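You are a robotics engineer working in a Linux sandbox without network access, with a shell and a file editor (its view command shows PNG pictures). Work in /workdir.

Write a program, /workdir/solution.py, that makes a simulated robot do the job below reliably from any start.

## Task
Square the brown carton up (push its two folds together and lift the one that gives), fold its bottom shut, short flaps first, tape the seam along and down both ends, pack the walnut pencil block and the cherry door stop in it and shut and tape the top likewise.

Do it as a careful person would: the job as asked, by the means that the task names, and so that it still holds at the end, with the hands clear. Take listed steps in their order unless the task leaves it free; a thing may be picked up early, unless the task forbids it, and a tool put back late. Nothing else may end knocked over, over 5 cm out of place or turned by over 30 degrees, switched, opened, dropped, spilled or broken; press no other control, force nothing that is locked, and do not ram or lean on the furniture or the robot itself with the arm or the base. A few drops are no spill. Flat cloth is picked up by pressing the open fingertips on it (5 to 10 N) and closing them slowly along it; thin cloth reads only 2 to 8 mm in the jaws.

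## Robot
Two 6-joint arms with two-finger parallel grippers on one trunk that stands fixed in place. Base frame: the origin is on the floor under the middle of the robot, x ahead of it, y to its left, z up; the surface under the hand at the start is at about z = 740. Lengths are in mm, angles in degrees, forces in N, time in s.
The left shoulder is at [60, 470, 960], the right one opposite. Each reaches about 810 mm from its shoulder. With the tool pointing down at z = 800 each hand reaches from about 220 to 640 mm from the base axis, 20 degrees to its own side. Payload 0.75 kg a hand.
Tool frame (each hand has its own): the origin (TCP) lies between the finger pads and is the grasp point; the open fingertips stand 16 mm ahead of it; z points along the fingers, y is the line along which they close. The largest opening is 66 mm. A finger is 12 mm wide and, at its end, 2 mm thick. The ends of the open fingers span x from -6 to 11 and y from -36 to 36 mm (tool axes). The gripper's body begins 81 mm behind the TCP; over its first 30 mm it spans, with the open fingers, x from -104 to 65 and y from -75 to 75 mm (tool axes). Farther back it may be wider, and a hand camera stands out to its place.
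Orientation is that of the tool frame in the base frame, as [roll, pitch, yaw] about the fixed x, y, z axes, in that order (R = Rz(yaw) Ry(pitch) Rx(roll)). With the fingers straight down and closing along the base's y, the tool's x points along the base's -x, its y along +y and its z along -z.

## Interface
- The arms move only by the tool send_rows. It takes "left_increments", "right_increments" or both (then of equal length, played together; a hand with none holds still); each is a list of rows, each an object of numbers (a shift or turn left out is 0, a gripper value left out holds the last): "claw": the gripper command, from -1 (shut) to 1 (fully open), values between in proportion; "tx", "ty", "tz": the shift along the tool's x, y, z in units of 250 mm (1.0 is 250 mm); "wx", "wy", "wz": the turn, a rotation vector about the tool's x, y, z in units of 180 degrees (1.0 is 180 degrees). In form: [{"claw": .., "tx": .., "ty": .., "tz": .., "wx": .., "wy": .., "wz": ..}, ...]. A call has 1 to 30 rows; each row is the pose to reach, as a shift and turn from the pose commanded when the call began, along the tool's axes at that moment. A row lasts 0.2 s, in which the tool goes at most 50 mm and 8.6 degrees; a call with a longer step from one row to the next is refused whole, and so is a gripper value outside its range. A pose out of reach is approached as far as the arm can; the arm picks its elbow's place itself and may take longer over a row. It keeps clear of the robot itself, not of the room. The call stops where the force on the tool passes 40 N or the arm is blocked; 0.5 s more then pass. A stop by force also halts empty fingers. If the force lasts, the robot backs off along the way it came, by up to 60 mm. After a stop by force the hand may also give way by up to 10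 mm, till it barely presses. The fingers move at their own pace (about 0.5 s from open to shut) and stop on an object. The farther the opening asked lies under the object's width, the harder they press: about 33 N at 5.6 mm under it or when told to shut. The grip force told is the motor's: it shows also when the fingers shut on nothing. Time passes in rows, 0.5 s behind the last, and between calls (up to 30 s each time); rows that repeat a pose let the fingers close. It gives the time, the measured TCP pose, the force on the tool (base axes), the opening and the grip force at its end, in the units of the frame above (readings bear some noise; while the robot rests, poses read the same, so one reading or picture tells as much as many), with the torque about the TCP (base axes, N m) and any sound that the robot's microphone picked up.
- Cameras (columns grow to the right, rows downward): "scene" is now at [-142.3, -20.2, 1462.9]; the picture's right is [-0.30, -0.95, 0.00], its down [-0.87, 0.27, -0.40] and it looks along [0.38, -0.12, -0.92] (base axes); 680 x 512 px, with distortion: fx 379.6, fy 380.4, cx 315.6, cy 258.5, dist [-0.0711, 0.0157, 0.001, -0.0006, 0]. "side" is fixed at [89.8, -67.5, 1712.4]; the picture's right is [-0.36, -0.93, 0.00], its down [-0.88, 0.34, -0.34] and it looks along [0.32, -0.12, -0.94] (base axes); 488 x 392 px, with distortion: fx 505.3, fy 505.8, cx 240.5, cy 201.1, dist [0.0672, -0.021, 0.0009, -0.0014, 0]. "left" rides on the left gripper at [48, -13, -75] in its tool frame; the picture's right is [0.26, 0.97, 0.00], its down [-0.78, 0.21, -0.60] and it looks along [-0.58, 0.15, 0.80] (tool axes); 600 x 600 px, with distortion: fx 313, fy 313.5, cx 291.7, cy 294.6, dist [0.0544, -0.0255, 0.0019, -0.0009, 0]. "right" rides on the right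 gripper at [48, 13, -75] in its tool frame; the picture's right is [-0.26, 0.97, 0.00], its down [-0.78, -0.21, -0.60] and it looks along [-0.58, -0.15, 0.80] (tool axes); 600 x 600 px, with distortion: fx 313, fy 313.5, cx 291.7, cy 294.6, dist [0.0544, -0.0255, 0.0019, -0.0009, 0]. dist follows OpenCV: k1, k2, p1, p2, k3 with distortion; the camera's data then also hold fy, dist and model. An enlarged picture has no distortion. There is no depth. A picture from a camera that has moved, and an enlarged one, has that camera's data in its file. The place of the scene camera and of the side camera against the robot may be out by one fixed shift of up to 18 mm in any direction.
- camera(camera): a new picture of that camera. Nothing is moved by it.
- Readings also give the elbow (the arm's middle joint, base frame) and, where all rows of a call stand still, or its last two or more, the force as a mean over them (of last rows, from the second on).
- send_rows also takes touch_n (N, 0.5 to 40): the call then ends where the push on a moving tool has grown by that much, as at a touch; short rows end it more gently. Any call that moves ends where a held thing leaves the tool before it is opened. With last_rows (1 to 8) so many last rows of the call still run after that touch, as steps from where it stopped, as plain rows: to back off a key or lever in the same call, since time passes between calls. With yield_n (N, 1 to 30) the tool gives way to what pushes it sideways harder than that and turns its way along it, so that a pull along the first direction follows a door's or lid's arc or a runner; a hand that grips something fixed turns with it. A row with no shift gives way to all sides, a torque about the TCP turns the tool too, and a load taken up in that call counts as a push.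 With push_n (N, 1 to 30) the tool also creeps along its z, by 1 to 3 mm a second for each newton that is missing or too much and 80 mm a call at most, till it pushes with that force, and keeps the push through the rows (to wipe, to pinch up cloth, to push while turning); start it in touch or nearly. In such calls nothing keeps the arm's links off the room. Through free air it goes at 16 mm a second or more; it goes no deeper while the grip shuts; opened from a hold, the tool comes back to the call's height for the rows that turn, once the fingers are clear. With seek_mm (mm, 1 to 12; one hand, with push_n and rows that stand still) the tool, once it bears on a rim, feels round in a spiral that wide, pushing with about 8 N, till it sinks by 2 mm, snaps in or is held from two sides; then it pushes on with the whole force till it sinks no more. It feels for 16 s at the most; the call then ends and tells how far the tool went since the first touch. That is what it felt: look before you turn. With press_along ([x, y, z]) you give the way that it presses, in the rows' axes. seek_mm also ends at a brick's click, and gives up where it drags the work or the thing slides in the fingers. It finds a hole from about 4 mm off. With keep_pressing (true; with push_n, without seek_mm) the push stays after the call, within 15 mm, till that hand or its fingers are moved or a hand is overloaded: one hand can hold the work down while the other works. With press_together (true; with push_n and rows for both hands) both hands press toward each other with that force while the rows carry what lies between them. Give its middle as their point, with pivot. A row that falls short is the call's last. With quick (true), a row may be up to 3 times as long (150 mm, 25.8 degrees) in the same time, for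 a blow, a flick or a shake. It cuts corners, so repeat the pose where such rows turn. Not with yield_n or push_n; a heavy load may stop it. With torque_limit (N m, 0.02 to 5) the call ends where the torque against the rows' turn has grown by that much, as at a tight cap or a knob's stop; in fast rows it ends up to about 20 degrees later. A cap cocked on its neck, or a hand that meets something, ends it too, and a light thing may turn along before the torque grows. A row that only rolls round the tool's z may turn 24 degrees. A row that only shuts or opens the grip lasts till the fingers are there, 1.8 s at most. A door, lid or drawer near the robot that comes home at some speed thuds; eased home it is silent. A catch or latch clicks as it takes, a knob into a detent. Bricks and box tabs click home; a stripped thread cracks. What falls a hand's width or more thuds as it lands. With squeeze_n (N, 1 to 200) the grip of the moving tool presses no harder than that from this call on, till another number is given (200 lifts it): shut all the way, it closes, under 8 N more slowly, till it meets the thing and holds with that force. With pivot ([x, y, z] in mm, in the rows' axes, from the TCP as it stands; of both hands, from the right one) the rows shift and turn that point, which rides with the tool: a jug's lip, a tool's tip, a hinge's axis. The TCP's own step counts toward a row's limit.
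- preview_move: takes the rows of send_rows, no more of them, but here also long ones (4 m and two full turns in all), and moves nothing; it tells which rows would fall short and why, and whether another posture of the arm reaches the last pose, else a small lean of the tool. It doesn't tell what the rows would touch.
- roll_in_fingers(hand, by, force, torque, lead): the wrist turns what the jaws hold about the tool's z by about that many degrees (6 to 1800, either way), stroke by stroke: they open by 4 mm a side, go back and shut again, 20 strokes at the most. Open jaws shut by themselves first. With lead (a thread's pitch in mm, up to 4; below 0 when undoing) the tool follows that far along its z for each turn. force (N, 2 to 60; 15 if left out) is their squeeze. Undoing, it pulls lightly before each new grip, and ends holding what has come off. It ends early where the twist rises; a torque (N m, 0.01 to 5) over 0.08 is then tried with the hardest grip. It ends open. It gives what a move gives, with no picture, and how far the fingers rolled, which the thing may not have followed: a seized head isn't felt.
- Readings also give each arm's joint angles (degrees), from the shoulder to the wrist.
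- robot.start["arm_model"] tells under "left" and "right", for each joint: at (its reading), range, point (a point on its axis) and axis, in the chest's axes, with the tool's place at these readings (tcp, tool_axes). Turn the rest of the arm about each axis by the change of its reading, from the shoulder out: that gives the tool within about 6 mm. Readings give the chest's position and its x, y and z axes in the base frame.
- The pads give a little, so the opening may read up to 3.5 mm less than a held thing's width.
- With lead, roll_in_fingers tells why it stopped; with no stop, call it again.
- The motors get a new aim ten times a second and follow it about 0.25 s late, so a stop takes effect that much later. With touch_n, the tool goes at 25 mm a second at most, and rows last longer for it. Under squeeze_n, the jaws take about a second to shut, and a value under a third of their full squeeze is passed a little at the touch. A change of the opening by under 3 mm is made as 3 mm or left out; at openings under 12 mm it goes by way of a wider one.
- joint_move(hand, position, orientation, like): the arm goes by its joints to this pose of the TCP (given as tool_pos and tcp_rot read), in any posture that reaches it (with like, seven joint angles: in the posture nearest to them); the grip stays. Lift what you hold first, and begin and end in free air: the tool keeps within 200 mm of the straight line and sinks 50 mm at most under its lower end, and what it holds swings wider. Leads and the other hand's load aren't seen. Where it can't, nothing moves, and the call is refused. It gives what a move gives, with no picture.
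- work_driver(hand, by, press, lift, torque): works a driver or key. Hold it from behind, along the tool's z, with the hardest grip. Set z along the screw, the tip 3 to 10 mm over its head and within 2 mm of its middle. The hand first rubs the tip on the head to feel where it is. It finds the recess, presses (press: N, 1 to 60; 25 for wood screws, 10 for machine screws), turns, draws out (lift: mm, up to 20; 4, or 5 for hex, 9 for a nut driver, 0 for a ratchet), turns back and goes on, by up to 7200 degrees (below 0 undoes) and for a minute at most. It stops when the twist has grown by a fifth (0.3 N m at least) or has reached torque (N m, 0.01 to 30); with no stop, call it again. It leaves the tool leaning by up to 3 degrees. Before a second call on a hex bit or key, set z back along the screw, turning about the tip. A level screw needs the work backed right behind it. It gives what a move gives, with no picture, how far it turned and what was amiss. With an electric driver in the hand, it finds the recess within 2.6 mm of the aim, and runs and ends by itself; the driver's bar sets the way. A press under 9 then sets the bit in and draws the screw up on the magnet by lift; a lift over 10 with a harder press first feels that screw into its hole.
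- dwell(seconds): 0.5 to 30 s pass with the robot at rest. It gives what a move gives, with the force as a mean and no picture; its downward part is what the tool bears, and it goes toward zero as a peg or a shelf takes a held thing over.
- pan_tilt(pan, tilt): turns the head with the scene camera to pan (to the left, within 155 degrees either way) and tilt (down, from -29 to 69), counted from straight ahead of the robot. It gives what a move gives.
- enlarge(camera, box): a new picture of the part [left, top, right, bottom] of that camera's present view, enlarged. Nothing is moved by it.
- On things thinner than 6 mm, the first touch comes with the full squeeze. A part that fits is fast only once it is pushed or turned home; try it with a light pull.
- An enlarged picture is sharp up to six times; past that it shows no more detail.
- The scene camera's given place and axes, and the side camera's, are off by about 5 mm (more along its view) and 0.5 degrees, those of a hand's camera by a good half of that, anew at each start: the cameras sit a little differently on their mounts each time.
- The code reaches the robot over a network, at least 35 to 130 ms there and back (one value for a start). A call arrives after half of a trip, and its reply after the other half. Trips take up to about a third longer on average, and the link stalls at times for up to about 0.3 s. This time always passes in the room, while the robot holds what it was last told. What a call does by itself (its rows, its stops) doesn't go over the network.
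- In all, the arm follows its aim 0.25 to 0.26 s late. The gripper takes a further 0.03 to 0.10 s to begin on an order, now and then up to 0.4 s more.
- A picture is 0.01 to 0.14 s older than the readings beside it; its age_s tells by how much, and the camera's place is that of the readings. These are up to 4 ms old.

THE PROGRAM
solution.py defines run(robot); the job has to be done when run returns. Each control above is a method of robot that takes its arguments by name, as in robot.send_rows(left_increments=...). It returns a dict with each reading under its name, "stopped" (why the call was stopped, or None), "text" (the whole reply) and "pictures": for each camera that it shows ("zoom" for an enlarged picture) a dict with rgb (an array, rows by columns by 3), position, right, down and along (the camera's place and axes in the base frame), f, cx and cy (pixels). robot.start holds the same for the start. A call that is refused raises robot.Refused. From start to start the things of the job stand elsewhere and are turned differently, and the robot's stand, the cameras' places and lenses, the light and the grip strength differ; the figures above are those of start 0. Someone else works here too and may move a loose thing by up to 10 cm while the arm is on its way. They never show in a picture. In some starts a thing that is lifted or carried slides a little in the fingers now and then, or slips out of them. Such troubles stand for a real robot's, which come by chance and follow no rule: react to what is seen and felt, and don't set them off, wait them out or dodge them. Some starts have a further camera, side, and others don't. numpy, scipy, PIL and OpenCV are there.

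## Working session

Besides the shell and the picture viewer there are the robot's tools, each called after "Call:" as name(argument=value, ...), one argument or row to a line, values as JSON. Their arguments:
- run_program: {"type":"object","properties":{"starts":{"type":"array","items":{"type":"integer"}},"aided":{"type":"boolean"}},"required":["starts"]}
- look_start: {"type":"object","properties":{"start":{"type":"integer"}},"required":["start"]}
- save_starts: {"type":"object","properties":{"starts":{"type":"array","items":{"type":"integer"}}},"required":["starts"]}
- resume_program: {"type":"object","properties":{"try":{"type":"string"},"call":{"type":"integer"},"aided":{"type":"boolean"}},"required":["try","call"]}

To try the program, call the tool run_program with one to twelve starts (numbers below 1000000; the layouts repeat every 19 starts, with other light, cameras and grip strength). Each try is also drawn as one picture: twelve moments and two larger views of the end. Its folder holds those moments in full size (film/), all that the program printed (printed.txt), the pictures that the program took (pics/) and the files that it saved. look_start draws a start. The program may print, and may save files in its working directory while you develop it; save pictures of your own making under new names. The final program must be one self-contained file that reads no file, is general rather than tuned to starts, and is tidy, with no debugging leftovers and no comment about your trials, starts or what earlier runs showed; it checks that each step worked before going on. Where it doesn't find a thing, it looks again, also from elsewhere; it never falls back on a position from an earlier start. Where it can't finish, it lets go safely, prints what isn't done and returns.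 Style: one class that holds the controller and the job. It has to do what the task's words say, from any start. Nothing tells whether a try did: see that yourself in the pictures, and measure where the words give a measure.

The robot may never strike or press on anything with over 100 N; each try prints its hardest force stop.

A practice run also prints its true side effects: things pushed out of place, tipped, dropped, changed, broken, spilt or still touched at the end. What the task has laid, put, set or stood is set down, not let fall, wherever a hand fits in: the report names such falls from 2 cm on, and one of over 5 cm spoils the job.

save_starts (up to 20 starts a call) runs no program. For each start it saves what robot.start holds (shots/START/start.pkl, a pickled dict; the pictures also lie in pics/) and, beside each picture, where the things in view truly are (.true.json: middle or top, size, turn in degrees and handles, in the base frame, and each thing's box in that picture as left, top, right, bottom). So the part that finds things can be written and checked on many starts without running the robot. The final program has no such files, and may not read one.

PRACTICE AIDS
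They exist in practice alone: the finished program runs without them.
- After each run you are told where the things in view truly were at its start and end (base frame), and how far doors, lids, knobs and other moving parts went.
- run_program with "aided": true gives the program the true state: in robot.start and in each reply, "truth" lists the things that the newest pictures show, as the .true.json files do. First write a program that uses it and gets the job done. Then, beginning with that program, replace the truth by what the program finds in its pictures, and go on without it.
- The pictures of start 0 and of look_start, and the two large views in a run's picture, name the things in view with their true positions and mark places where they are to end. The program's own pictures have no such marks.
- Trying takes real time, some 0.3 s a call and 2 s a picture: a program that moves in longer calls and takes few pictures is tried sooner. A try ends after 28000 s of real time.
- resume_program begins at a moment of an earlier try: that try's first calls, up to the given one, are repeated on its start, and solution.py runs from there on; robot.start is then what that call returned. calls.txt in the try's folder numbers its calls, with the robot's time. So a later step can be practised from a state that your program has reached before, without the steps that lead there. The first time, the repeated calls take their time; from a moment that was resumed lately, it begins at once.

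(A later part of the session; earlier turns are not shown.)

```bash
cd /workdir; cat src/p5.py
```

```text
    # ------------------------------------------------------------ squaring the carton

    def survey(self):
        self.call('pan_tilt', pan=-12, tilt=52)
        self.park()
        self.view('scene')
        for name in SEARCH:
            self.find(name)
        self.find_table_edge()

    def expect(self, angles):
        self.things['carton'] = bent(self.things['carton'], angles)

    def fold_way(self, hand, carton):
        """A hand's poses above, beside and at its fold of the flat carton, with its tips on the table."""
        along, floor = carton['pose'][1][:, 0], carton['pose'][0] * LEVEL + TABLE * UP
        if hand == 'left':
            out = -along
            poses = [tip_at(floor - (LONG + 3) * along, pointing(heading(along) + skew, 52, roll))
                     for skew in (10, -10, 28, -28, 42) for roll in (-90, 90)]
        else:
            out = along
            poses = [tip_at(floor + (LONG + 2 * SHORT + 3 + 17 * sin(dip) * .65) * along, pointing(heading(along) + 160, dip), 11)
                     for dip in (56, 66)]
        return self.choose(hand, ([shifted(pose, 12 * out + 35 * UP), shifted(pose, 12 * out), pose] for pose in poses),
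                           ('carton', 'table', 'arm'), 0)

    def squaring_ease(self, flat, least=0.):
        """How much room a flat carton has for the hands and for leaning over, up to 1; 0 if no more than the least."""
        merit = distance([skin(boxes_of(bent(flat, {0: shear}))) for shear in (FLAT, 145)], self.thing_boxes('carton')).min() / 25
        for hand in HANDS:
            way = merit > least and self.fold_way(hand, flat)
            merit = min(merit, self.ease(hand, way, ('carton', 'table', 'arm'), 0)) if way else 0.
        return merit if merit > least else 0.

    def squaring_place(self):
        """The best pose for the flat carton."""
        best, chosen = 0., None
        for x, y in sorted(itertools.product((370, 395, 420), range(-235, 0, 15)), key=lambda at: math.dist(at, (395, -100))):
            flat = lying('carton', x, y, -90)
            merit = self.squaring_ease(flat, best + .1)
            if merit:
                best, chosen = merit, flat['pose']
        if not chosen:
            raise RuntimeError('there is no room to square the carton')
        return chosen

    def sliding_route(self, carton, goal):
        """The poses by which the flat carton slides to a goal, well clear of the other things."""
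        middle, others = middle_of(carton), self.thing_boxes('carton')
        turn, shift = turn_of(goal[1] @ carton['pose'][1].T), middle_of(dict(carton, pose=goal)) - middle
        cloud = (skin(boxes_of(carton), 25) - carton['pose'][0]) @ carton['pose'][1]
        routes = [[shifted(swung(carton['pose'], middle, turned * turn), shift * [ahead, aside, 0])
                   for ahead, aside, turned in np.vstack([np.linspace((0, 0, 0), via, 5), np.linspace(via, (1, 1, 1), 5)[1:]])]
                  for via in itertools.product((.5, 0, 1), repeat=3)]
        return max(routes, key=lambda route: np.round(np.log(np.maximum(
            distance([cloud @ R.T + p for p, R in route], others, 30.), 1)).sum()))

    def drag(self, goal):
        """Slide the flat carton under the shut fingertips; with the right hand alone if the left can't reach it."""
        carton = self.things['carton']

        def way(hand, route, along):
            tips = [(p + along * R[:, 0]) * LEVEL + (TABLE + 3 * CARD) * UP for p, R in route]
            tips = [tips[0] + 45 * UP] + tips + [tips[-1] + 45 * UP]
            return self.choose(hand, ([tip_at(tip, pointing(-np.sign(SHOULDER[hand][1]) * bearing, dip), 11) for tip in tips]
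                                      for dip in (62, 50, 40) for bearing in (70, 50, 90)), ('carton', 'table', 'arm'), 0)

        route = self.sliding_route(carton, goal)
        ways = {'left': way('left', route, -60), 'right': way('right', route, 155)}
        if not all(ways.values()):
            shift = middle_of(dict(carton, pose=goal)) - middle_of(carton)
            ways = {'right': way('right', self.sliding_route(carton, shifted(carton['pose'], shift)), SHORT)}
        if not all(ways.values()):
            raise RuntimeError('the carton is out of reach')
        for hand in ways:
            self.travel(hand, ways[hand][0], 0)
        self.still_there('carton', 8)
        self.move(10, **{hand: ways[hand][1] for hand in ways})
        felt = self.press(**dict.fromkeys(ways, -11 * UP))
        self.move(12, **{hand: [shifted(pose, felt[hand]) for pose in ways[hand][2:-1]] for hand in ways})
        for _ in range(2):  # the soft arms trail behind
            self.nudge(6, **{hand: np.clip(self.tip(hand, ways[hand][-2]) - self.tip(hand, self.pose(hand)), -15, 15) * LEVEL for hand in ways})
        self.things['carton'] = dict(carton, pose=(goal if len(ways) > 1 else shifted(carton['pose'], shift)))
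        self.relax(**{hand: ways[hand][-1] for hand in ways})
        self.park()

    def bring_near(self):
        """Bring the flat carton to where both hands reach its folds."""
        for name in SEARCH:
            self.find(name)
        goal = self.squaring_place()
        for attempt in range(5):
            carton = self.find('carton', shift=12., turn=6.)
            off = self.steps(carton['pose'], goal, 15, 5)
            if off == 1 or off == 2 and attempt > 1 and self.squaring_ease(carton, .8 - .15 * attempt):
                return
            self.drag(goal)
        raise RuntimeError('the carton does not slide into place')

    def pop_open(self):
        """Push the flat carton's folds together and lift the one that gives."""
        if self.find('carton', folds=12.)['bends'][0] > 12:
            return
        if not self.squaring_ease(self.things['carton'], .1):
            self.bring_near()
        along, ways = self.things['carton']['pose'][1][:, 0], {hand: self.fold_way(hand, self.things['carton']) for hand in HANDS}
        if not all(ways.values()):
            raise RuntimeError('the folds are out of reach')
        for hand in HANDS:
            self.travel(hand, ways[hand][0], 0)
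        self.still_there('carton', 4)
        self.move(8, **{hand: ways[hand][1] for hand in HANDS})
        self.press(left=-7 * UP, right=-7 * UP)
        floor = {hand: self.tip(hand, self.pose(hand))[2] for hand in HANDS}

        def skimming(hand, height, share):
            place, R = between(*ways[hand][1:], share)
            return place * LEVEL + (self.aim(hand)[0][2] + .8 * (floor[hand] + height - self.tip(hand, self.pose(hand))[2])) * UP, R

        for heights in ((1.5, 1.5), (1.5, 3.5), (3.5, .5)):
            self.relax(4, **{hand: shifted(self.aim(hand), 4 * UP) for hand in HANDS})
            for share in (0, .2, .4, 1):
                self.move(4, **{hand: skimming(hand, height, share) for hand, height in zip(HANDS, heights)})
            start = self.aim('right')
            for force, lift in ((12, 0), (18, 9), (24, 17), (26, 26)):
                push = force * unit(360 * along + lift * UP)
                self.move(3, {'left': push, 'right': -push}, left=self.aim('left'), right=shifted(start, lift * UP))
            self.expect({0: 10})
            if self.see('carton', folds=8.) and self.things['carton']['bends'][0] > 6:
                break
            self.expect({0: FLAT})
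            self.move(3, {'left': 8 * along, 'right': -8 * along}, left=self.aim('left'), right=start)
        else:
            raise RuntimeError('no fold of the carton gives')

        def lifted(shear):
            return shifted(start, 2 * SHORT * ((cos(shear) - 1) * along + sin(shear) * UP) - 3 * UP)

        for shear, force in ((25, 15), (38, 9), (52, 5), (66, 2)):
            self.move(8, {'left': force * along, 'right': -force * along}, left=self.aim('left'), right=lifted(shear))
        self.bear(left=0 * along)
        self.relax(8, right=[lifted(shear) for shear in (55, 45, 35, 25)] + [shifted(lifted(22), 25 * along + up * UP) for up in (0, 70)])
        self.expect({0: 28})

    def lean_over(self, seconds):
        """Take the lying carton's upper right fold between the right hand's open fingers, and hold its walls
        leaning the other way for a while, so that the folds take a set."""
        carton, peak = self.things['carton'], 134.
        (origin, R), shear = carton['pose'], carton['bends'][0]
        along, braced = R[:, 0], shear < 70

        def at(angle, above=0., back=0., axes=None):
            axes = way[0][1] if axes is None else axes
            inset = 17 + min(9, (13.6 * cos(angle) - CARD) / sin(angle)) - back
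            tip = origin + (LONG + 2 * SHORT * cos(angle) - inset) * along + (2 * SHORT * sin(angle) + CARD + above) * UP
            return tip_at(tip, axes, sideways=12 * np.sign(axes[2, 1]))

        way = self.choose('right', ([at(shear, 45, 50, axes)] + [at(angle, 0, 0, axes) for angle in np.linspace(shear, peak, 5)]
                                    for skew in (170, 155, 185) for roll in (-90, 90)
                                    for axes in [pointing(heading(along) + skew, 45, roll)]), ('carton', 'arm'), 24)
        brace = braced and self.fold_way('left', carton)
        if not way or brace is None:
            raise RuntimeError('the walls are out of reach')
        fetched = braced and self.steps(self.aim('left'), brace[2], 12, 60) > 1
        if fetched:
            self.withdraw('left')
            self.travel('left', brace[0], 0)
        self.travel('right', way[0], 24)
        self.still_there('carton')
        if fetched:
            self.move(6, left=[shifted(pose, 3 * UP) for pose in brace[1:]])
        self.move(10, right=at(shear, 6, 40))
        self.settle('right')
        self.move(6, right=[at(shear, 6, 12), at(shear)])
        for angle, force in ((shear + 10, 10), (55, 7), (72, 6), (88, 5)) if braced else ():
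            push = force * unit(2 * (LONG + SHORT * cos(angle)) * along + 2 * SHORT * sin(angle) * UP)
            self.move(6, {'left': push * LEVEL, 'right': -push}, left=self.aim('left'), right=at(max(angle, shear + 10)))
        self.bear(right=-3 * along - 20 * UP)
        self.expect({0: 90})
        if braced:
            back = self.aim('left')[1][:, 2]  # straight up, the hand's camera would catch in the carton's mouth
            self.relax(15, left=[shifted(self.aim('left'), up * UP - out * along - far * back)
                                 for out, far, up in ((12, 0, 8), (22, 55, 0), (45, 70, 60))])
            self.park('left')
        self.move(6, {'right': -12 * UP}, right=[at(98), at(106)])
        self.move(8, {'right': -5 * UP}, right=[at(angle) for angle in np.linspace(106, peak, 5)[1:]])
        self.call('dwell', seconds=seconds)
        self.move(8, {'right': 0 * UP}, right=[at(angle, up, up) for angle, up in zip(np.linspace(peak, 90, 5), (0, 4, 8, 12, 20))])
        self.move(15, right=at(90, 60, 60))

    def square(self):
        """Bend the opened carton's folds until it stays square."""
        for attempt in range(7):
            shear = self.find('carton', folds=12., shift=12.)['bends'][0]
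            if shear > 89 - attempt:
                self.squared = True
                return self.park()
            if shear < 12:
                raise RuntimeError('the carton has fallen flat')
            self.lean_over(float(np.clip((90 - shear) / 2, 1, 4 + attempt)))
        raise RuntimeError('the carton does not stay square')

    # ------------------------------------------------------------ turning the carton

    def free_spot(self, wanted, radius, *spared):
        """The place on the table nearest to the wanted one that has so much room around it."""
        shifts = np.array([(x, y, 0) for x in range(-40, 41, 10) for y in range(-100, 101, 10)])
        room = distance((wanted + shifts)[:, None] + np.outer([TABLE + 15, TABLE + 35], UP), self.thing_boxes(*spared), radius)
        return wanted + shifts[np.argmin(norm(shifts * [1.5, 1, 0]) - 6 * room)]

    def standing_place(self):
        return self.free_spot(np.array([395., -150., 0.]), 160., 'carton')

    def stand_up(self):
        """Pinch the lying carton's upper near flap, lift it till it hangs, and set it down with that mouth up."""
        carton = self.find('carton', folds=2.)
        if abs(carton['pose'][1][2, 1]) > .7:
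            return
        ahead = unit(carton['pose'][1][:, 1] * np.sign(carton['pose'][1][0, 1]) * LEVEL)
        left, corners = np.cross(UP, ahead), np.vstack(corners_of(carton))
        grip = max((pose[0] for pose in part_poses(carton)[4:]), key=lambda hinge: hinge @ (UP - ahead)) - 42 * ahead
        depth, axes = ((corners - grip) @ ahead).max(), frame(cos(22) * ahead + sin(22) * left, -left)
        upright = spin(-heading(ahead) * UP) @ spin(90 * left)
        end = (self.standing_place() + upright @ (grip - middle_of(carton))) * LEVEL + (TABLE + depth) * UP

        def at(tilt, share, height):
            return tip_at((grip + share * (end - grip)) * LEVEL + height * UP, spin(-share * heading(ahead) * UP) @ spin(tilt * left) @ axes)

        start = at(22, 0, grip[2] - 6)
        self.travel('right', shifted(start, 6 * UP - 65 * ahead), FULL_OPENING)
        self.still_there('carton')
        self.move(12, right=start)
        self.move(4, opening={'right': 0.}, right=at(22, 0, grip[2] + 10))
        self.grasp('right', .8, 8)
        self.move(14, right=[at(tilt, share, TABLE + 14 + depth * sin(tilt) + 156 * cos(tilt))
                             for tilt, share in ((22, 0), (35, .25), (50, .5), (70, .8), (90, 1))])
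        self.move(5, right=at(90, 1, end[2] - 2))
        self.things['carton'] = dict(carton, pose=(end + upright @ (carton['pose'][0] - grip), upright @ carton['pose'][1]))
        self.grip(right=40.)
        self.nudge(15, right=-75 * self.aim('right')[1][:, 2])
        self.park()
        if abs(self.find('carton', shift=15., turn=6., folds=4.)['pose'][1][2, 1]) < .7:
            raise RuntimeError('the carton does not stand')

    def swivel(self, bearing, place):
        """Turn and shift the shut carton on the table, stroke by stroke, between the two hands' shut fingertips."""
        for stroke in range(8):
            carton = self.find('carton', shift=12., turn=8.)
            middle, now = middle_of(carton), heading(carton['pose'][1][:, 0])
            left_over, shift = wrap(bearing - now - 60) + 60, (place - middle) * LEVEL
            if abs(left_over) < 6 and norm(shift) < max(20, 11 * stroke):
                return self.park()
            strokes = [(start, np.clip(start + 1.15 * left_over, least, most), (LONG, SHORT)[k % 2] + CARD)
                       for least, most in ((45, 152), (55, 142), (55, 130)) for k in range(4) for start in [(now + 90 * k) % 360] if 35 < start < 160]
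            for start, end, half in sorted(strokes, key=lambda s: .05 * abs(s[0] - 100) - (s[1] - s[0]) * np.sign(left_over)):
                def at(hand, dip, share, gap, height):
                    angle, side = start + share * (end - start), np.sign(SHOULDER[hand][1])
                    axes = pointing(-72 + .45 * (angle - 108) if hand == 'left' else 50 + .55 * (angle - 50), dip)
                    return tip_at(middle + share * shift + side * (half + gap) * toward(angle) + height * UP, axes, -6)

                stages = [(0, 24, 70), (0, 20, 8), *((k / 8, 0, 8) for k in range(9)), (1, 20, 8), (1, 30, 80)]
                ways = {hand: self.choose(hand, ([at(hand, dip, *stage) for stage in stages] for dip in dips), ('carton', 'arm'), 0)
                        for hand, dips in zip(HANDS, ((49, 54, 59), (42, 48)))}
                if all(ways.values()):
                    break
            else:
                raise RuntimeError('the carton cannot be turned here')
            for hand in HANDS:
                self.travel(hand, ways[hand][0], 0)
            self.still_there('carton', 8)
            self.move(12, **{hand: ways[hand][1:3] for hand in HANDS})
            self.bear(left=-7 * toward(start), right=7 * toward(start))
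            for first, push in ((3, 7 * toward((start + end) / 2)), (7, 7 * toward(end))):
                self.move(8, {'left': -push, 'right': push}, **{hand: ways[hand][first:first + 4] for hand in HANDS})
            self.things['carton'] = dict(carton, pose=shifted(swung(carton['pose'], middle, .87 * (end - start) * UP), shift))
            self.relax(15, **{hand: ways[hand][-2:] for hand in HANDS})
        raise RuntimeError('the carton does not turn')

    def roll_over(self):
        """Lift the carton between the shut fingertips, beside the tape, and lay it on its side with its mouth to the robot."""
        carton = self.find('carton', shift=12., turn=6.)
        if carton['pose'][1][2, 1] > -.7:
            return
        middle, flaps = middle_of(carton), mouth(carton)
        left, end = flaps['left']['out'], self.standing_place() + (TABLE + SHORT + CARD) * UP
        top = (middle + end) / 2 * LEVEL + (TABLE + 165) * UP
        stages = [(middle + share * (top - middle), tilt) for share, tilt in ((0, 0), (.5, 0), (.6, 8), (.8, 18), (1, 35), (1, 55))]
        stages += [(top + share * (end - top), tilt) for share, tilt in ((.2, 70), (.45, 82), (.6, 90), (1, 90))]

        def at(hand, axes, place, tilt, gap=0.):
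            out, turn = np.sign(SHOULDER[hand][1]) * left, spin(tilt * left)
            point = place + (LONG + CARD + gap) * out + 48 * turn @ flaps['near']['out']
            return touching(point, out, turn @ axes)

        def carried(place, tilt):
            return dict(carton, pose=shifted(swung(carton['pose'], middle, tilt * left), place - middle))

        # The fingertips only hold if they meet the walls nearly square
        slants = [size * (cos(dip) * flaps['far']['out'] - sin(dip) * UP) for size in (.27, .34) for dip in (45, 30, 60)]
        ways = {hand: self.choose(hand, ([at(hand, axes, middle + 30 * UP, 0, 35), at(hand, axes, middle, 0, 20)]
                                         + [at(hand, axes, *stage) for stage in stages]
                                         + [at(hand, axes, end, 90, 22), at(hand, axes, end + 50 * UP, 90, 40)]
                                         for slant in slants for roll in (0, 180, 40, -40, 140, -140)
                                         for axes in [frame(slant - np.sign(SHOULDER[hand][1]) * left, slant) @ spin(roll * UP)]),
                                  ('carton', 'arm'), 0) for hand in HANDS}
        if not all(ways.values()):
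            raise RuntimeError('the carton cannot be rolled over here')
        for hand in HANDS:
            self.travel(hand, ways[hand][0], 0)
        self.still_there('carton')
        self.move(10, **{hand: ways[hand][1:3] for hand in HANDS})
        self.bear(left=-17 * left, right=17 * left)
        self.move(8, **{hand: ways[hand][3] for hand in HANDS})
        self.things['carton'] = carried(*stages[1])
        if not self.see('carton', resting=False, lift=10., tilt=3.) or middle_of(self.things['carton'])[2] < middle[2] + 8:
            self.move(8, **{hand: ways[hand][2] for hand in HANDS})
            self.things['carton'] = carton
            raise RuntimeError('the carton does not come up')
        self.move(10, **{hand: ways[hand][4:-2] for hand in HANDS})
        self.things['carton'] = carried(end, 90)
        self.relax(10, **{hand: ways[hand][-2:] for hand in HANDS})
        self.park()
        if self.find('carton', shift=15., turn=6.)['pose'][1][2, 1] < -.7:
            raise RuntimeError('the carton did not roll over')
```

```bash
cd /workdir; cat src/p3.py
```

```text
# ---------------------------------------------------------------- the controller and the job

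PARKED = {'left': tip_at(np.array([330., 330., 1000.]), pointing(-40, 70)),
          'right': tip_at(np.array([330., -600., 1000.]), pointing(0, 85))}
CLEARANCE = 22.
# Where to search for each thing: the middle and usual yaw, how far from it, and the turns to try
SEARCH = {'leaflet': ((700, -150, -90), (200, 300), range(-36, 37, 6)),
          'carton': ((400, -180, -90), (240, 400), range(-72, 73, 6)),
          'tape gun': ((440, -400, 0), (260, 480), range(-80, 81, 8)),
          'pencil block': ((440, 20, 0), (200, 420), range(0, 180, 12)),
          'door stop': ((440, 20, 0), (200, 420), range(0, 360, 12))}
LEAST_MATCH = {'leaflet': .4, 'carton': .5, 'tape gun': .42, 'pencil block': .6, 'door stop': .55}
# Bearing, dip and roll of the hands for the calibration; they span the postures of the job
CALIBRATION_VIEWS = {'left': [(-70, 55, 0), (-80, 58, -85), (-105, 38, 0), (-70, 55, 70),
                              (-50, 75, 0), (-95, 30, -50), (-115, 55, 20), (-85, 42, 30)],
                     'right': [(0, 88, 0), (75, 55, 0), (90, 35, -80), (30, 50, 70),
                               (115, 55, 0), (50, 40, 0), (90, 70, -90), (65, 45, -90)]}
# Along each loose thing: where it balances; along each item: the ends by which it is lowered into the carton
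BALANCE = {'pencil block': 0., 'door stop': -30., 'tape gun': 20.}
ITEMS = {'pencil block': (-39., 39.), 'door stop': (-44.,)}
TAIL = 58.  # how far the tape goes down an end wall, as on the leaflet
ATTEMPTS = 6


class CartonPacker:
    """Moves the two arms, keeps track of the things, and does the job step by step."""

    def __init__(self, robot):
        self.robot, self.reading, self.sounds = robot, robot.start, ''
        self.errors, self.errors_cov = np.zeros(len(ERROR_SIZES)), np.diag(ERROR_SIZES ** 2)
        self.things, self.overview, self.taken_at = {}, None, {}
        self.table_edge, self.gun_home, self.gun_out = None, None, False
        self.squared, self.lifted, self.packed = False, set(), set()
        self.taped = {}  # by short flap: whether the tape that was laid toward that end was seen to hold
        self.opening = {hand: float(robot.start[hand + '_gripper_width']) for hand in HANDS}
        self.held = dict.fromkeys(HANDS)  # a thing's name and its pose in tool axes
        self.sent, self.goal, self.lean, self.trim, self.push = {}, {}, {}, {}, {}
        self.start_afresh()

    # ------------------------------------------------------------ readings

    def call(self, control, **arguments):
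        reply = getattr(self.robot, control)(**arguments)
        if 'left_tool_pos' in reply:
            self.reading = reply
        self.sounds += ' '.join(line for line in reply.get('text', '').splitlines() if line.startswith('heard'))
        for hand in HANDS:
            if self.held[hand]:
                name, pose = self.held[hand]
                self.things[name] = dict(self.things[name], pose=compose(self.pose(hand), pose))
        return reply

    def joints(self, hand):
        return np.delete(np.array(self.reading[hand + '_joint angles'], float), 2)

    def width(self, hand):
        return self.reading[hand + '_gripper_width']

    def read_pose(self, hand):
        R = Rotation.from_euler('xyz', self.reading[hand + '_tcp_rot'], degrees=True).as_matrix()
        return np.array(self.reading[hand + '_tool_pos'], float), R

    def arm(self, hand, joints, errors=None):
        """Where the tool and the joints truly are at these joint readings."""
        error = (self.errors if errors is None else errors)[ERRORS_OF[hand]]
        pose, points, axes = forward(hand, joints + error[:6])
        return shifted(pose, error[6:9]), points + error[6:9], axes

    def pose(self, hand):
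        return self.arm(hand, self.joints(hand))[0]

    def joints_for(self, hand, pose):
        """The joint readings at which the tool truly has this pose; None if it is too far."""
        error = self.errors[ERRORS_OF[hand]]
        joints = inverse(hand, shifted(pose, -error[6:9]))
        return None if joints is None else joints - error[:6]

    def start_afresh(self):
        """Take the present poses as the commanded ones, as the robot does at the start and after a stop."""
        for hand in HANDS:
            self.sent[hand], self.goal[hand] = self.read_pose(hand), self.joints(hand)
            self.lean[hand], self.trim[hand], self.push[hand] = np.zeros(6), np.zeros(6), np.zeros(3)

    def aim(self, hand):
        return self.arm(hand, self.goal[hand])[0]

    def holds(self, hand):
        return self.held[hand] and self.held[hand][0]

    def tip(self, hand, pose):
        """What a hand touches things with at this pose: its fingertips, or the tape gun's roller."""
        offset = compose(self.held[hand][1], (ROLLER, np.eye(3)))[0] if self.holds(hand) == 'tape gun' else 16 * UP
        return pose[0] + pose[1] @ offset

    def overshoot(self, hand):
        return self.tip(hand, self.pose(hand)) - self.tip(hand, self.aim(hand))

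    # ------------------------------------------------------------ moving

    def commands(self, hand, track, push):
        """The poses to command so that the soft, rubbing joints follow a track while the tool's push goes over
        to the given one."""
        poses, before = [], self.push[hand]
        for k, joints in enumerate(track):
            self.lean[hand] = np.clip(self.lean[hand] + (joints - self.goal[hand]) / .15, -1, 1)
            self.goal[hand], self.push[hand] = joints, before + (push - before) * (k + 1) / len(track)
            pose, points, axes = self.arm(hand, joints)
            falling, rising = JOINT_LAG.copy()
            falling[1] *= ((points[2] + 1.5 * points[3] - 2.5 * points[0]) @ np.cross(axes[1], UP)) / 1000
            lag = falling + (rising - falling) * (self.lean[hand] + 1) / 2
            torques = np.cross(axes, self.tip(hand, pose) - points) @ self.push[hand] / 1000
            order = joints - lag + self.trim[hand] + np.degrees(torques / JOINT_STIFFNESS)
            poses.append(forward(hand, np.clip(order, JOINT_RANGE[0] - [0, 0, 6, 0, 0, 0], JOINT_RANGE[1]))[0])
        return poses

    def follow(self, tracks, push=None, opening=None):
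        """Play joint tracks of one or both hands. push and opening are given by hand; both last beyond the call."""
        count, push = max(map(len, tracks.values())), dict(self.push, **push or {})
        self.opening.update(opening or {})
        self.play({hand: self.commands(hand, track + track[-1:] * (count - len(track)), push[hand]) for hand, track in tracks.items()})

    def play(self, orders):
        """Command lists of poses, by hand, in rows that are short enough."""
        rows = [{hand: self.sent[hand] for hand in orders}]
        for poses in zip(*orders.values()):
            legs = {hand: (rows[-1][hand], pose) for hand, pose in zip(orders, poses)}
            parts = max(self.steps(*leg, 45, 8) for leg in legs.values())
            rows += [{hand: between(*leg, (k + 1) / parts) for hand, leg in legs.items()} for k in range(parts)]
        del rows[0]
        while rows:
            reply = self.call('send_rows', **{hand + '_increments': self.increments(hand, [row[hand] for row in rows[:30]])
                                              for hand in orders})
            stopped = reply['stopped']
            short = re.search(r'(\w+) hand out of reach.*?row (\d+).*?short by ([\d.]+) mm', reply['text'])
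            freed = re.search(r'row (\d+) \((\w+) hand\): the held thing left', stopped or '')
            if freed and self.opening[freed[2]]:  # open fingers were only wedged apart
                rest = {hand: [row.get(hand, self.sent[hand]) for row in rows[int(freed[1]) - 1:]] for hand in HANDS}
                self.sent = {hand: self.read_pose(hand) for hand in HANDS}
                return self.play(rest)
            played = int(short[2]) if short else min(30, len(rows))
            self.sent.update(rows[played - 1])
            del rows[:played]
            if short:  # the call has ended at that row, with the command where the arm got to
                asked = self.sent[short[1]]
                self.sent[short[1]] = shifted(asked, float(short[3]) * unit(self.read_pose(short[1])[0] - asked[0]))
            if stopped:
                self.start_afresh()
            for hand in HANDS:
                if self.held[hand] and (self.width(hand) < 12 or freed and freed[2] == hand):
                    name, self.held[hand] = self.holds(hand), None
                    position, R = self.things[name]['pose']
                    self.things[name] = lying(name, *position[:2], heading(R[:, 1]) - 90)
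                    raise RuntimeError('the %s has slipped out of the hand' % name)
            if stopped or short and float(short[3]) > 20:
                raise RuntimeError('a move was stopped: ' + (stopped or short[0]))

    def increments(self, hand, poses):
        rows, claw = [], 2 * self.opening[hand] / FULL_OPENING - 1
        for pose in poses:
            shift, R = compose(invert(self.sent[hand]), pose)
            values = np.r_[shift / 250, turn_of(R) / 180, np.clip(claw, -1, 1)].tolist()
            rows.append(dict(zip(('tx', 'ty', 'tz', 'wx', 'wy', 'wz', 'claw'), values)))
        return rows

    @staticmethod
    def steps(a, b, length, angle):
        return max(1, math.ceil(norm(b[0] - a[0]) / length), math.ceil(norm(turn_of(a[1].T @ b[1])) / angle))

    def tracks(self, ways, step):
        """Joint tracks along straight lines through each hand's poses, in step with each other; None if a hand
        can't follow its way."""
        tracks = {hand: [] for hand in ways}
        for k in range(max(map(len, ways.values())) - 1):
            legs = {hand: way[k:k + 2] for hand, way in ways.items() if k + 1 < len(way)}
            count = max(self.steps(*leg, step, min(6, step / 2)) for leg in legs.values())
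            for hand, leg in legs.items():
                tracks[hand] += [self.joints_for(hand, between(*leg, (j + 1) / count)) for j in range(count)]
        for track in tracks.values():
            if min(map(leeway, track)) < -1.5 or np.abs(np.diff(track, axis=0)).max(initial=0) > 60:
                return None
        return tracks

    def move(self, step=12, push=None, opening=None, **ways):
        """Move hands in straight lines to a pose, or through a list of poses; step is the way of a row."""
        ways = {hand: [self.aim(hand)] + (way if isinstance(way, list) else [way]) for hand, way in ways.items()}
        tracks = self.tracks(ways, step)
        if not tracks:
            raise RuntimeError('a move is out of reach')
        self.follow(tracks, push, opening)

    def nudge(self, step=12, push=None, **offsets):
        self.move(step, push, **{hand: shifted(self.aim(hand), offset) for hand, offset in offsets.items()})

    def bear(self, **pushes):
        """Change the force with which hands press, where they are."""
        self.follow({hand: [self.goal[hand]] * 3 for hand in pushes}, push=pushes)

    def grip(self, **openings):
        self.follow({hand: [self.goal[hand]] * 3 for hand in openings}, opening=openings)

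    def press(self, firmly=True, **pushes):
        """Press on what the hands are at, and move their aims to where it truly is; tells by how much, by hand."""
        self.bear(**pushes)
        moved = dict.fromkeys(pushes, np.zeros(3))
        for _ in range(4):
            offsets = {hand: unit(push) * (unit(push) @ self.overshoot(hand)) for hand, push in pushes.items()}
            if max(map(norm, offsets.values())) < 2:
                return moved
            self.nudge(4, **offsets)
            moved = {hand: moved[hand] + offsets[hand] for hand in pushes}
        if firmly and max(map(norm, offsets.values())) > 4:
            raise RuntimeError('a hand found nothing to press on')
        return moved

    def relax(self, step=12, opening=None, **ways):
        """Stop pressing, and then move away."""
        self.follow({hand: [self.goal[hand]] * 2 for hand in ways}, push=dict.fromkeys(ways, np.zeros(3)), opening=opening)
        self.move(step, **ways)

    def grasp(self, hand, least, most):
        self.grip(**{hand: 0.})
        if not least < self.width(hand) < most:
            raise RuntimeError('the %s hand missed its hold' % hand)

    def settle(self, *hands):
        """In free air: take out what the joints still fall short of their goal."""
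        for _ in range(3):
            off = [hand for hand in hands if self.steps(self.pose(hand), self.aim(hand), 1.5, .7) > 1]
            if not off:
                return
            for hand in off:
                short = self.goal[hand] - self.joints(hand)
                lean = np.where(np.abs(short) > .12, np.sign(short), self.lean[hand])
                self.trim[hand] = np.clip(self.trim[hand] + short * np.where(lean == self.lean[hand], 1, .3), -4, 4)
                self.lean[hand] = lean
            self.follow({hand: [self.goal[hand]] for hand in off})

    # ------------------------------------------------------------ keeping clear

    def arm_boxes(self, hand):
        pose, points, axes = self.arm(hand, self.joints(hand))
        return placed(pose, hand_boxes(hand, self.width(hand))) + limb_boxes(points, axes)

    def thing_boxes(self, *spared):
        """The room that the things take. Spare things by name, and the carton's bodies by number."""
        return [box for name, thing in self.things.items() if name not in spared
                for k, box in enumerate(boxes_of(thing)) if name != 'carton' or k not in spared]

    def obstacles(self, hand, spared=()):
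        """What a hand must keep clear of. Until the things are found, that is all the room they might take."""
        spared += (self.holds(hand),)
        boxes = [BASE_PLATE] + ARM_FEET + self.thing_boxes(*spared)
        boxes += [] if 'table' in spared else [TABLE_TOP]
        boxes += [] if 'arm' in spared else self.arm_boxes(HANDS[hand == 'left'])
        if 'leaflet' not in self.things:
            boxes += [block((150, 900), (-900, 900), (TABLE, 840)), block((660, 900), (-550, 250), (TABLE, 1010))]
        return boxes

    def clearances(self, hand, track, boxes, opening=None):
        """How near the hand, what it holds and the forearm come to the boxes at each point of a track."""
        points = hand_skin(hand, round(self.opening[hand] if opening is None else opening))
        if self.held[hand]:
            name, pose = self.held[hand]
            points = np.vstack([points, skin(boxes_of(dict(self.things[name], pose=pose)))])
        arms = [self.arm(hand, joints) for joints in track]
        forearms = [np.linspace(arm[1][2], arm[1][3], 12) for arm in arms]
        return np.minimum(distance([points @ R.T + p for (p, R), _, _ in arms], boxes), distance(forearms, boxes, 100.) - 36)

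    def ease(self, hand, way, spared=(), opening=None):
        """How well a hand can play a list of poses: 1 with room to spare in joints and space, 0 or less if not at all."""
        tracks = self.tracks({hand: way[:1] + way}, 35)
        if not tracks:
            return -1.
        track = np.array(tracks[hand])
        room = self.clearances(hand, track, self.obstacles(hand, spared), opening).min()
        return min(1., min(map(leeway, track)) / 10, (track[:, 4].min() - 6) / 14, (room - 2) / 16)

    def choose(self, hand, ways, spared=(), opening=None):
        """The first of the ways that a hand plays with ease, else the easiest; None if it can play none."""
        best, chosen = 0., None
        for way in ways:
            ease = self.ease(hand, way, spared, opening)
            if ease > best + .05 * bool(chosen):
                best, chosen = ease, way
            if best > .94:
                break
        return chosen

    def detours(self, hand, start, end):
        """Lists of joint readings to go by: none at first, then ever bolder ones, back from and above both ends."""
        yield []
        rng = np.random.default_rng(0)
        for boldness in np.linspace(.3, 1.5, 400):
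            vias = []
            for joints in (start, end):
                pose = self.arm(hand, joints)[0]
                offset = rng.uniform(0, 180) * UP - rng.uniform(0, 120) * pose[1][:, 2] + rng.normal(0, 50, 3) * LEVEL
                via = self.joints_for(hand, shifted(pose, boldness * offset))
                if leeway(via) > 0 and rng.random() < .8:
                    vias.append(via)
            yield vias

    def free_track(self, hand, stops, boxes, opening, step):
        """The joint track through these readings if it keeps clear, else None. Near its ends less room will do."""
        track = stops[:1]
        for a, b in zip(stops, stops[1:]):
            track += list(np.linspace(a, b, 3 + int(norm((b - a) * [10, 10, 8, 6, 6, 5]) / step))[1:])
        gone = np.r_[0, np.cumsum(norm(np.diff([self.arm(hand, joints)[0][0] for joints in track], axis=0)))]
        room = self.clearances(hand, track, boxes, opening)
        needed = np.minimum(max(room[0], 0) + .15 * gone, max(room[-1], 0) + .15 * (gone[-1] - gone)) - 3
        return track if (room >= np.minimum(needed, CLEARANCE))[1:-1].all() else None

    def travel(self, hand, pose, opening=None, exact=True):
        """Go to a pose through free air, around whatever is in the way."""
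        start, end = self.goal[hand], self.joints_for(hand, pose)
        if leeway(end) < 0:
            raise RuntimeError('the %s hand cannot reach' % hand)
        boxes, opening = self.obstacles(hand), self.opening[hand] if opening is None else opening
        for vias in self.detours(hand, start, end):
            track = self.free_track(hand, [start] + vias + [end], boxes, opening, 28)
            if track and self.free_track(hand, [start] + vias + [end], boxes, opening, 7):
                break
        else:
            raise RuntimeError('the %s hand finds no free way' % hand)
        self.trim[hand], self.push[hand] = np.zeros(6), np.zeros(3)
        closing = [start] * 2 * (opening < self.opening[hand] - 10)
        self.follow({hand: closing + track[1:-1] + [(track[-2] + 2 * end) / 3, end]}, opening={hand: opening})
        if exact:
            self.settle(hand)

    def park(self, *hands):
        for hand in hands or HANDS:
            if norm(self.aim(hand)[0] - PARKED[hand][0]) > 40:
                self.travel(hand, PARKED[hand], exact=False)
```

```bash
cd /workdir; cat src/p4.py src/p9.py
```

```text
    # ------------------------------------------------------------ looking

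    def view(self, camera, thing=None):
        """Take a picture. The scene camera's is enlarged around the thing, if one is given."""
        if camera == 'scene' and thing:
            pixels = project(self.overview['lens'], self.camera_pose(self.overview), np.vstack(corners_of(thing)))
            size = np.array(self.overview['log'].shape[1::-1])
            half = size * np.clip(((np.ptp(pixels, axis=0) + 50) / size).max(), 1 / 5, 1) / 2
            centre = np.clip((pixels.min(0) + pixels.max(0)) / 2, half, size - half)
            box = np.rint(np.r_[centre - half, centre + half]).astype(int).tolist()
            picture = self.call('enlarge', camera=camera, box=box)['pictures']['zoom']
        else:
            picture = self.call('camera', camera=camera)['pictures'][camera]
        U, _, V = np.linalg.svd(np.column_stack([picture['right'], picture['down'], picture['along']]))
        lens = (picture['f'], picture.get('fy', picture['f']), picture['cx'], picture['cy'], *picture.get('dist', [0] * 4)[:4])
        view = dict(camera=camera, log=log_colours(picture['rgb']), lens=lens, pose=(np.array(picture['position']), U @ V))
        view['screens'] = [BASE_PLATE] + self.thing_boxes(*[thing['name']] if thing else SEARCH)
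        for hand in HANDS:
            view['screens'] += self.arm_boxes(hand)[:6 if hand == camera else None]
        if camera in HANDS:
            view['joints'] = self.joints(camera)
            view['pose'] = compose(invert(forward(camera, view['joints'])[0]), view['pose'])
            return view
        if not thing:
            self.overview = dict(view, cast=self.colour_cast(view))
        return dict(view, log=view['log'] - self.overview['cast'])

    def colour_cast(self, view):
        """How the head's picture differs from the usual in brightness and colour, told by the robot's grey base plate."""
        plate = np.array(list(itertools.product((60, 100, 140), range(-250, 251, 50), [833.])))
        colours = sample(view['log'], project(view['lens'], self.camera_pose(view), plate)[None])[0]
        return (np.median(colours, axis=0) - (4.27, 0, 0)).astype(np.float32)

    def camera_pose(self, view, errors=None):
        errors = self.errors if errors is None else errors
        error = errors[ERRORS_OF[view['camera']]][-6:]
        pose = view['pose'][0] + error[:3], spin(error[3:]) @ view['pose'][1]
        return pose if view['camera'] == 'scene' else compose(self.arm(view['camera'], view['joints'], errors)[0], pose)

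    def fitted(self, views, thing, spread):
        """The thing as it best fits the pictures, and how well. spread tells how it may differ from the guess."""
        views = [dict(view, seen_from=self.camera_pose(view)) for view in views]
        spread = np.diag(spread) if np.ndim(spread) == 1 else spread
        result = fit(views, lambda x, view: (varied(thing, x), view['seen_from']), np.zeros(len(spread)), spread)
        return varied(thing, result['x']), result['match']

    @staticmethod
    def slack(thing, shift=7., turn=3., lift=1., tilt=.3, folds=.3, flaps=.5):
        """A spread for a fit. flaps counts for the carton's upper flaps, if it stands."""
        spread = [shift, shift, lift, tilt, tilt, turn]
        if thing['name'] == 'carton':
            top_up = thing['pose'][1][2, 1]
            spread += [folds] + [flaps if top_up < .7 else .5] * 4 + [flaps if top_up > -.7 else .5] * 4
        return np.array(spread)

    def flaps_swept(self, views, carton):
        """Try each upper flap through its whole range; their edges are too faint to guide the fit of the whole."""
        def merit(guess):
            probes = [probe(view, lambda x, v: (guess, self.camera_pose(v)), np.zeros(1), np.zeros((1, 1))) for view in views]
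            return sum((polish([p], np.zeros(1), 1.5)[2] - .4).sum() for p in probes if p)

        for side in ('near', 'far', 'left', 'right'):
            flap = mouth(carton)[side]
            if side in HANDS and mouth(carton)['far']['angle'] > 60:  # it is covered
                continue
            angles = np.arange(-24, 126 if side in HANDS else 94, 3.)
            if side == 'near' or flap['angle'] < 12:  # the near one looks the same beyond 50 degrees, and none shuts by itself
                angles = angles[(angles > 50) == (flap['angle'] > 50)]
            best = max(angles, key=lambda angle: merit(bent(carton, {flap['index']: angle})) - abs(angle - flap['angle']) / 25)
            carton = bent(carton, {flap['index']: best})
        return carton

    def see(self, name, camera='scene', resting=True, **slack):
        """Look at a thing where it is expected, and note how it is; tells whether it was there."""
        guess = grounded(self.things[name]) if resting else self.things[name]
        views = [self.view(camera, guess)]
        if camera in HANDS:  # from so near, glare changes the colours
            guess = dict(guess, colour=any_colour)
        thing, match = self.fitted(views, guess, self.slack(guess, **slack))
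        if slack.get('flaps', 0) > 5 and abs(thing['pose'][1][2, 1]) > .7 and match > .25:
            thing, match = self.fitted(views, self.flaps_swept(views, thing), self.slack(thing, 1., .5, .5, .1, .5, 1.5))
        if match >= LEAST_MATCH[name]:
            self.things[name] = dict(self.things[name], pose=thing['pose'], bends=thing['bends'])
        return match >= LEAST_MATCH[name]

    def search(self, guesses, reach, turns, view, **slack):
        """Search a picture for a thing around guesses of it; tells whether it was found. A match that would be
        mostly hidden counts for little."""
        name, camera = guesses[0]['name'], self.camera_pose(view)
        slack = dict(slack, shift=20. if name == 'leaflet' else 9., turn=5., lift=2.)
        view = dict(view, screens=view['screens'] + self.thing_boxes(name))
        tried = [self.fitted([view], place, self.slack(place, **slack)) for guess in guesses
                 for place in likely_places(view, camera, guess, reach, turns)]
        tried = [(thing, match * ramp(shadowed(skin(boxes_of(thing)), camera[0], view['screens']).mean(), .9, .5)) for thing, match in tried]
        thing, match = max(tried, key=lambda found: found[1])
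        if match >= LEAST_MATCH[name]:
            self.things[name] = thing
        return match >= LEAST_MATCH[name]

    def guesses_of(self, name):
        """How a known thing may now lie, apart from a shift and a turn: the carton may have sprung or rolled."""
        thing = grounded(self.things[name])
        if name != 'carton':
            return [thing]
        if not self.squared:
            return [thing] + [bent(thing, {0: shear}) for shear in (FLAT, 20, 40, 60, 80, 100)]
        return [grounded(dict(thing, pose=swung(thing['pose'], middle_of(thing), roll * thing['pose'][1][:, 0]))) for roll in (0, 90, -90)]

    def find(self, name, **slack):
        """Find a thing that rests on the table: where it was, near there, anywhere, and with the arms out of the way."""
        for attempt in range(3):
            known, (place, reach, turns) = name in self.things, SEARCH[name]
            if known and self.see(name, **slack):
                return self.things[name]
            view = self.view('scene')
            if not known:
                self.search([lying(name, *place)], reach, turns, view, **slack)
            elif not self.search(self.guesses_of(name), (150, 150), range(-48, 49, 8), view, **slack) and name != 'carton':
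                self.search(ways_to_lie(name, *place), reach, range(0, 360, 12), view, **slack)
            if name in self.things and self.see(name, **slack):
                return self.things[name]
            self.stand_aside(attempt)
        raise RuntimeError('the %s is not to be seen' % name)

    def stand_aside(self, attempt):
        """Take the free hands out of the head's view, to another place each time."""
        for hand in HANDS:
            if not self.held[hand] and not self.push[hand].any():
                self.travel(hand, shifted(PARKED[hand], attempt * (np.sign(SHOULDER[hand][1]) * 110 * LEFT + 40 * UP)), exact=False)

    def still_there(self, name, tolerance=5., cameras=('scene',), **slack):
        """Look again just before touching a thing, till a camera shows it; fail if it was moved meanwhile."""
        before = self.things[name]
        seen = any(self.see(name, camera, **slack) for camera in cameras)
        if not seen or self.steps(before['pose'], self.things[name]['pose'], tolerance, tolerance) > 1:
            raise RuntimeError('the %s is no longer where it was' % name)

    def find_table_edge(self):
        """How near to the robot the table reaches: a little nearer than its green mat, or than the nearest thing."""
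        view, lines = self.view('scene'), np.arange(400, 195, -5.)
        points = np.array([[(x, y, TABLE) for y in range(-600, 301, 10)] for x in lines])
        green = (sample(view['log'], project(view['lens'], self.camera_pose(view), points))[..., 1] < -.1).sum(1) > 8
        self.table_edge = min([*lines[np.logical_and.accumulate(green)]] + [middle_of(thing)[0] for thing in self.things.values()]) - 25

    def calibrate(self, count):
        """Find the errors of the arms' readings and of the cameras from views of the flat carton."""
        carton, size = self.find('carton'), len(self.errors)
        views = [self.view('scene', carton)]
        for hand in HANDS:
            for bearing, dip, roll in CALIBRATION_VIEWS[hand][:count]:
                R, side = pointing(bearing, dip, roll), np.sign(SHOULDER[hand][1])
                way = self.choose(hand, ([tip_at(middle_of(carton) + side * aside * LEFT - far * R[:, 2], R)]
                                         for aside in (40, 110, 180) for far in (150, 200, 260, 330)
                                         if far * sin(dip) > 105), opening=FULL_OPENING)
                if way:
                    self.travel(hand, way[0], FULL_OPENING, exact=False)
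                    views.append(self.view(hand, carton))
            self.park(hand)
            self.still_there('carton', 4.)

        def model(x, view):
            camera, wobble = self.camera_pose(view, x[:size]), x[size + 15:]
            return varied(carton, x[size:size + 15]), (camera[0] + wobble[:3], spin(wobble[3:]) @ camera[1])

        start = np.r_[self.errors, np.zeros(21)]
        prior = block_diag(np.linalg.cholesky(self.errors_cov), np.diag(self.slack(carton, 25., 2., 0., 0., .2, 0.)), np.zeros((6, 6)))
        x, cov, good = start, prior @ prior.T, []
        for view in views:
            sizes, modes = np.linalg.eigh(cov[:-6, :-6])
            spread = block_diag(modes * np.sqrt(np.where(sizes > 1e-6, sizes, 0)), np.diag([1.] * 3 + [.2] * 3))
            result = fit([view], model, np.r_[x[:-6], np.zeros(6)], spread, 3)
            if result['match'] > LEAST_MATCH['carton']:
                x, cov = result['x'], result['cov']
                good.append(view['camera'])
        if any(good.count(hand) < (sum(view['camera'] == hand for view in views) + 1) // 3 for hand in HANDS):
            raise RuntimeError('too few good views of the carton')
        self.errors, self.errors_cov = x[:size], cov[:size, :size]
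        self.things['carton'] = varied(carton, x[size:size + 15])


    # ------------------------------------------------------------ the job

    def withdraw(self, hand):
        """Take a hand away from what it touches; what it holds, it keeps."""
        pinching = not self.held[hand] and not self.opening[hand] and self.width(hand) > .8
        self.follow({hand: [self.joints(hand)] * 3}, {hand: np.zeros(3)}, {hand: self.width(hand) + 26} if pinching else None)
        start = self.aim(hand)
        if self.clearances(hand, [self.goal[hand]], self.obstacles(hand))[0] < CLEARANCE:
            ways = [[start, shifted(start, up * UP - back * start[1][:, 2])] for back, up in ((70, 10), (50, 50), (0, 80), (40, 130), (30, 0))]
            tracks = [tracks[hand] for tracks in (self.tracks({hand: way}, 12) for way in ways) if tracks]
            if tracks:
                self.follow({hand: max(tracks, key=lambda track: np.minimum(self.clearances(hand, track, self.obstacles(hand)), 30).mean())})

    def put_away(self):
        """Set down what the hands hold, and take them clear."""
        if self.holds('right') == 'tape gun':
            self.put_gun_back()
        for hand in HANDS:
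            if self.held[hand]:
                self.set_down(hand, self.taken_at[hand])
        self.park()

    def back_off(self):
        """After a mishap: come clear of everything, as far as that can be done."""
        for step in [functools.partial(self.withdraw, hand) for hand in ('right', 'left')] + [self.put_away] * 2:
            try:
                step()
            except (RuntimeError, self.robot.Refused) as trouble:
                print('While backing off:', trouble)

    def plan(self):
        """The stages of the job. Each step first looks at what is left to do, so a stage can be begun again."""
        def sealing(end):
            tape = (self.shut_long_flaps, self.take_gun, self.tape_half)
            return [('fold the short %s flaps' % end, self.crease_short_flaps, self.fold_short_flaps),
                    ('shut the %s and tape half of it' % end, self.fold_near_flap, self.fold_far_flap, *tape),
                    ('put the gun back and check the tape', self.return_gun, self.mend_tail),
                    ('tape the other half of the %s' % end, self.face_untaped_end, *tape),
                    ('put the gun back and check the tape', self.return_gun, self.mend_tail)]

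        return [('find the things', self.survey),
                ('calibrate the arms roughly', functools.partial(self.calibrate, 4)),
                ('bring the carton within reach', self.bring_near),
                ('calibrate the arms', functools.partial(self.calibrate, 8)),
                ('square the carton up', self.pop_open, self.square),
                ('stand the carton on its top', self.stand_up),
                *sealing('bottom'),
                ('turn the carton over', self.roll_over, self.stand_up),
                ('pack the pencil block and the door stop', self.pack),
                *sealing('top'),
                ('leave the top sealed', functools.partial(self.check_seam, 'left', 'right'))]

    def run(self):
        stages = self.plan()
        for k, (words, *steps) in enumerate(stages):
            for _ in range(ATTEMPTS):
                try:
                    for step in steps:
                        step()
                    break
                except (RuntimeError, self.robot.Refused) as trouble:
                    print('Trying to %s: %s' % (words, trouble))
                    self.back_off()
            else:
                print('Not done: ' + '; '.join(stage[0] for stage in stages[k:]))
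                return
        print('The carton is packed and taped.')
```

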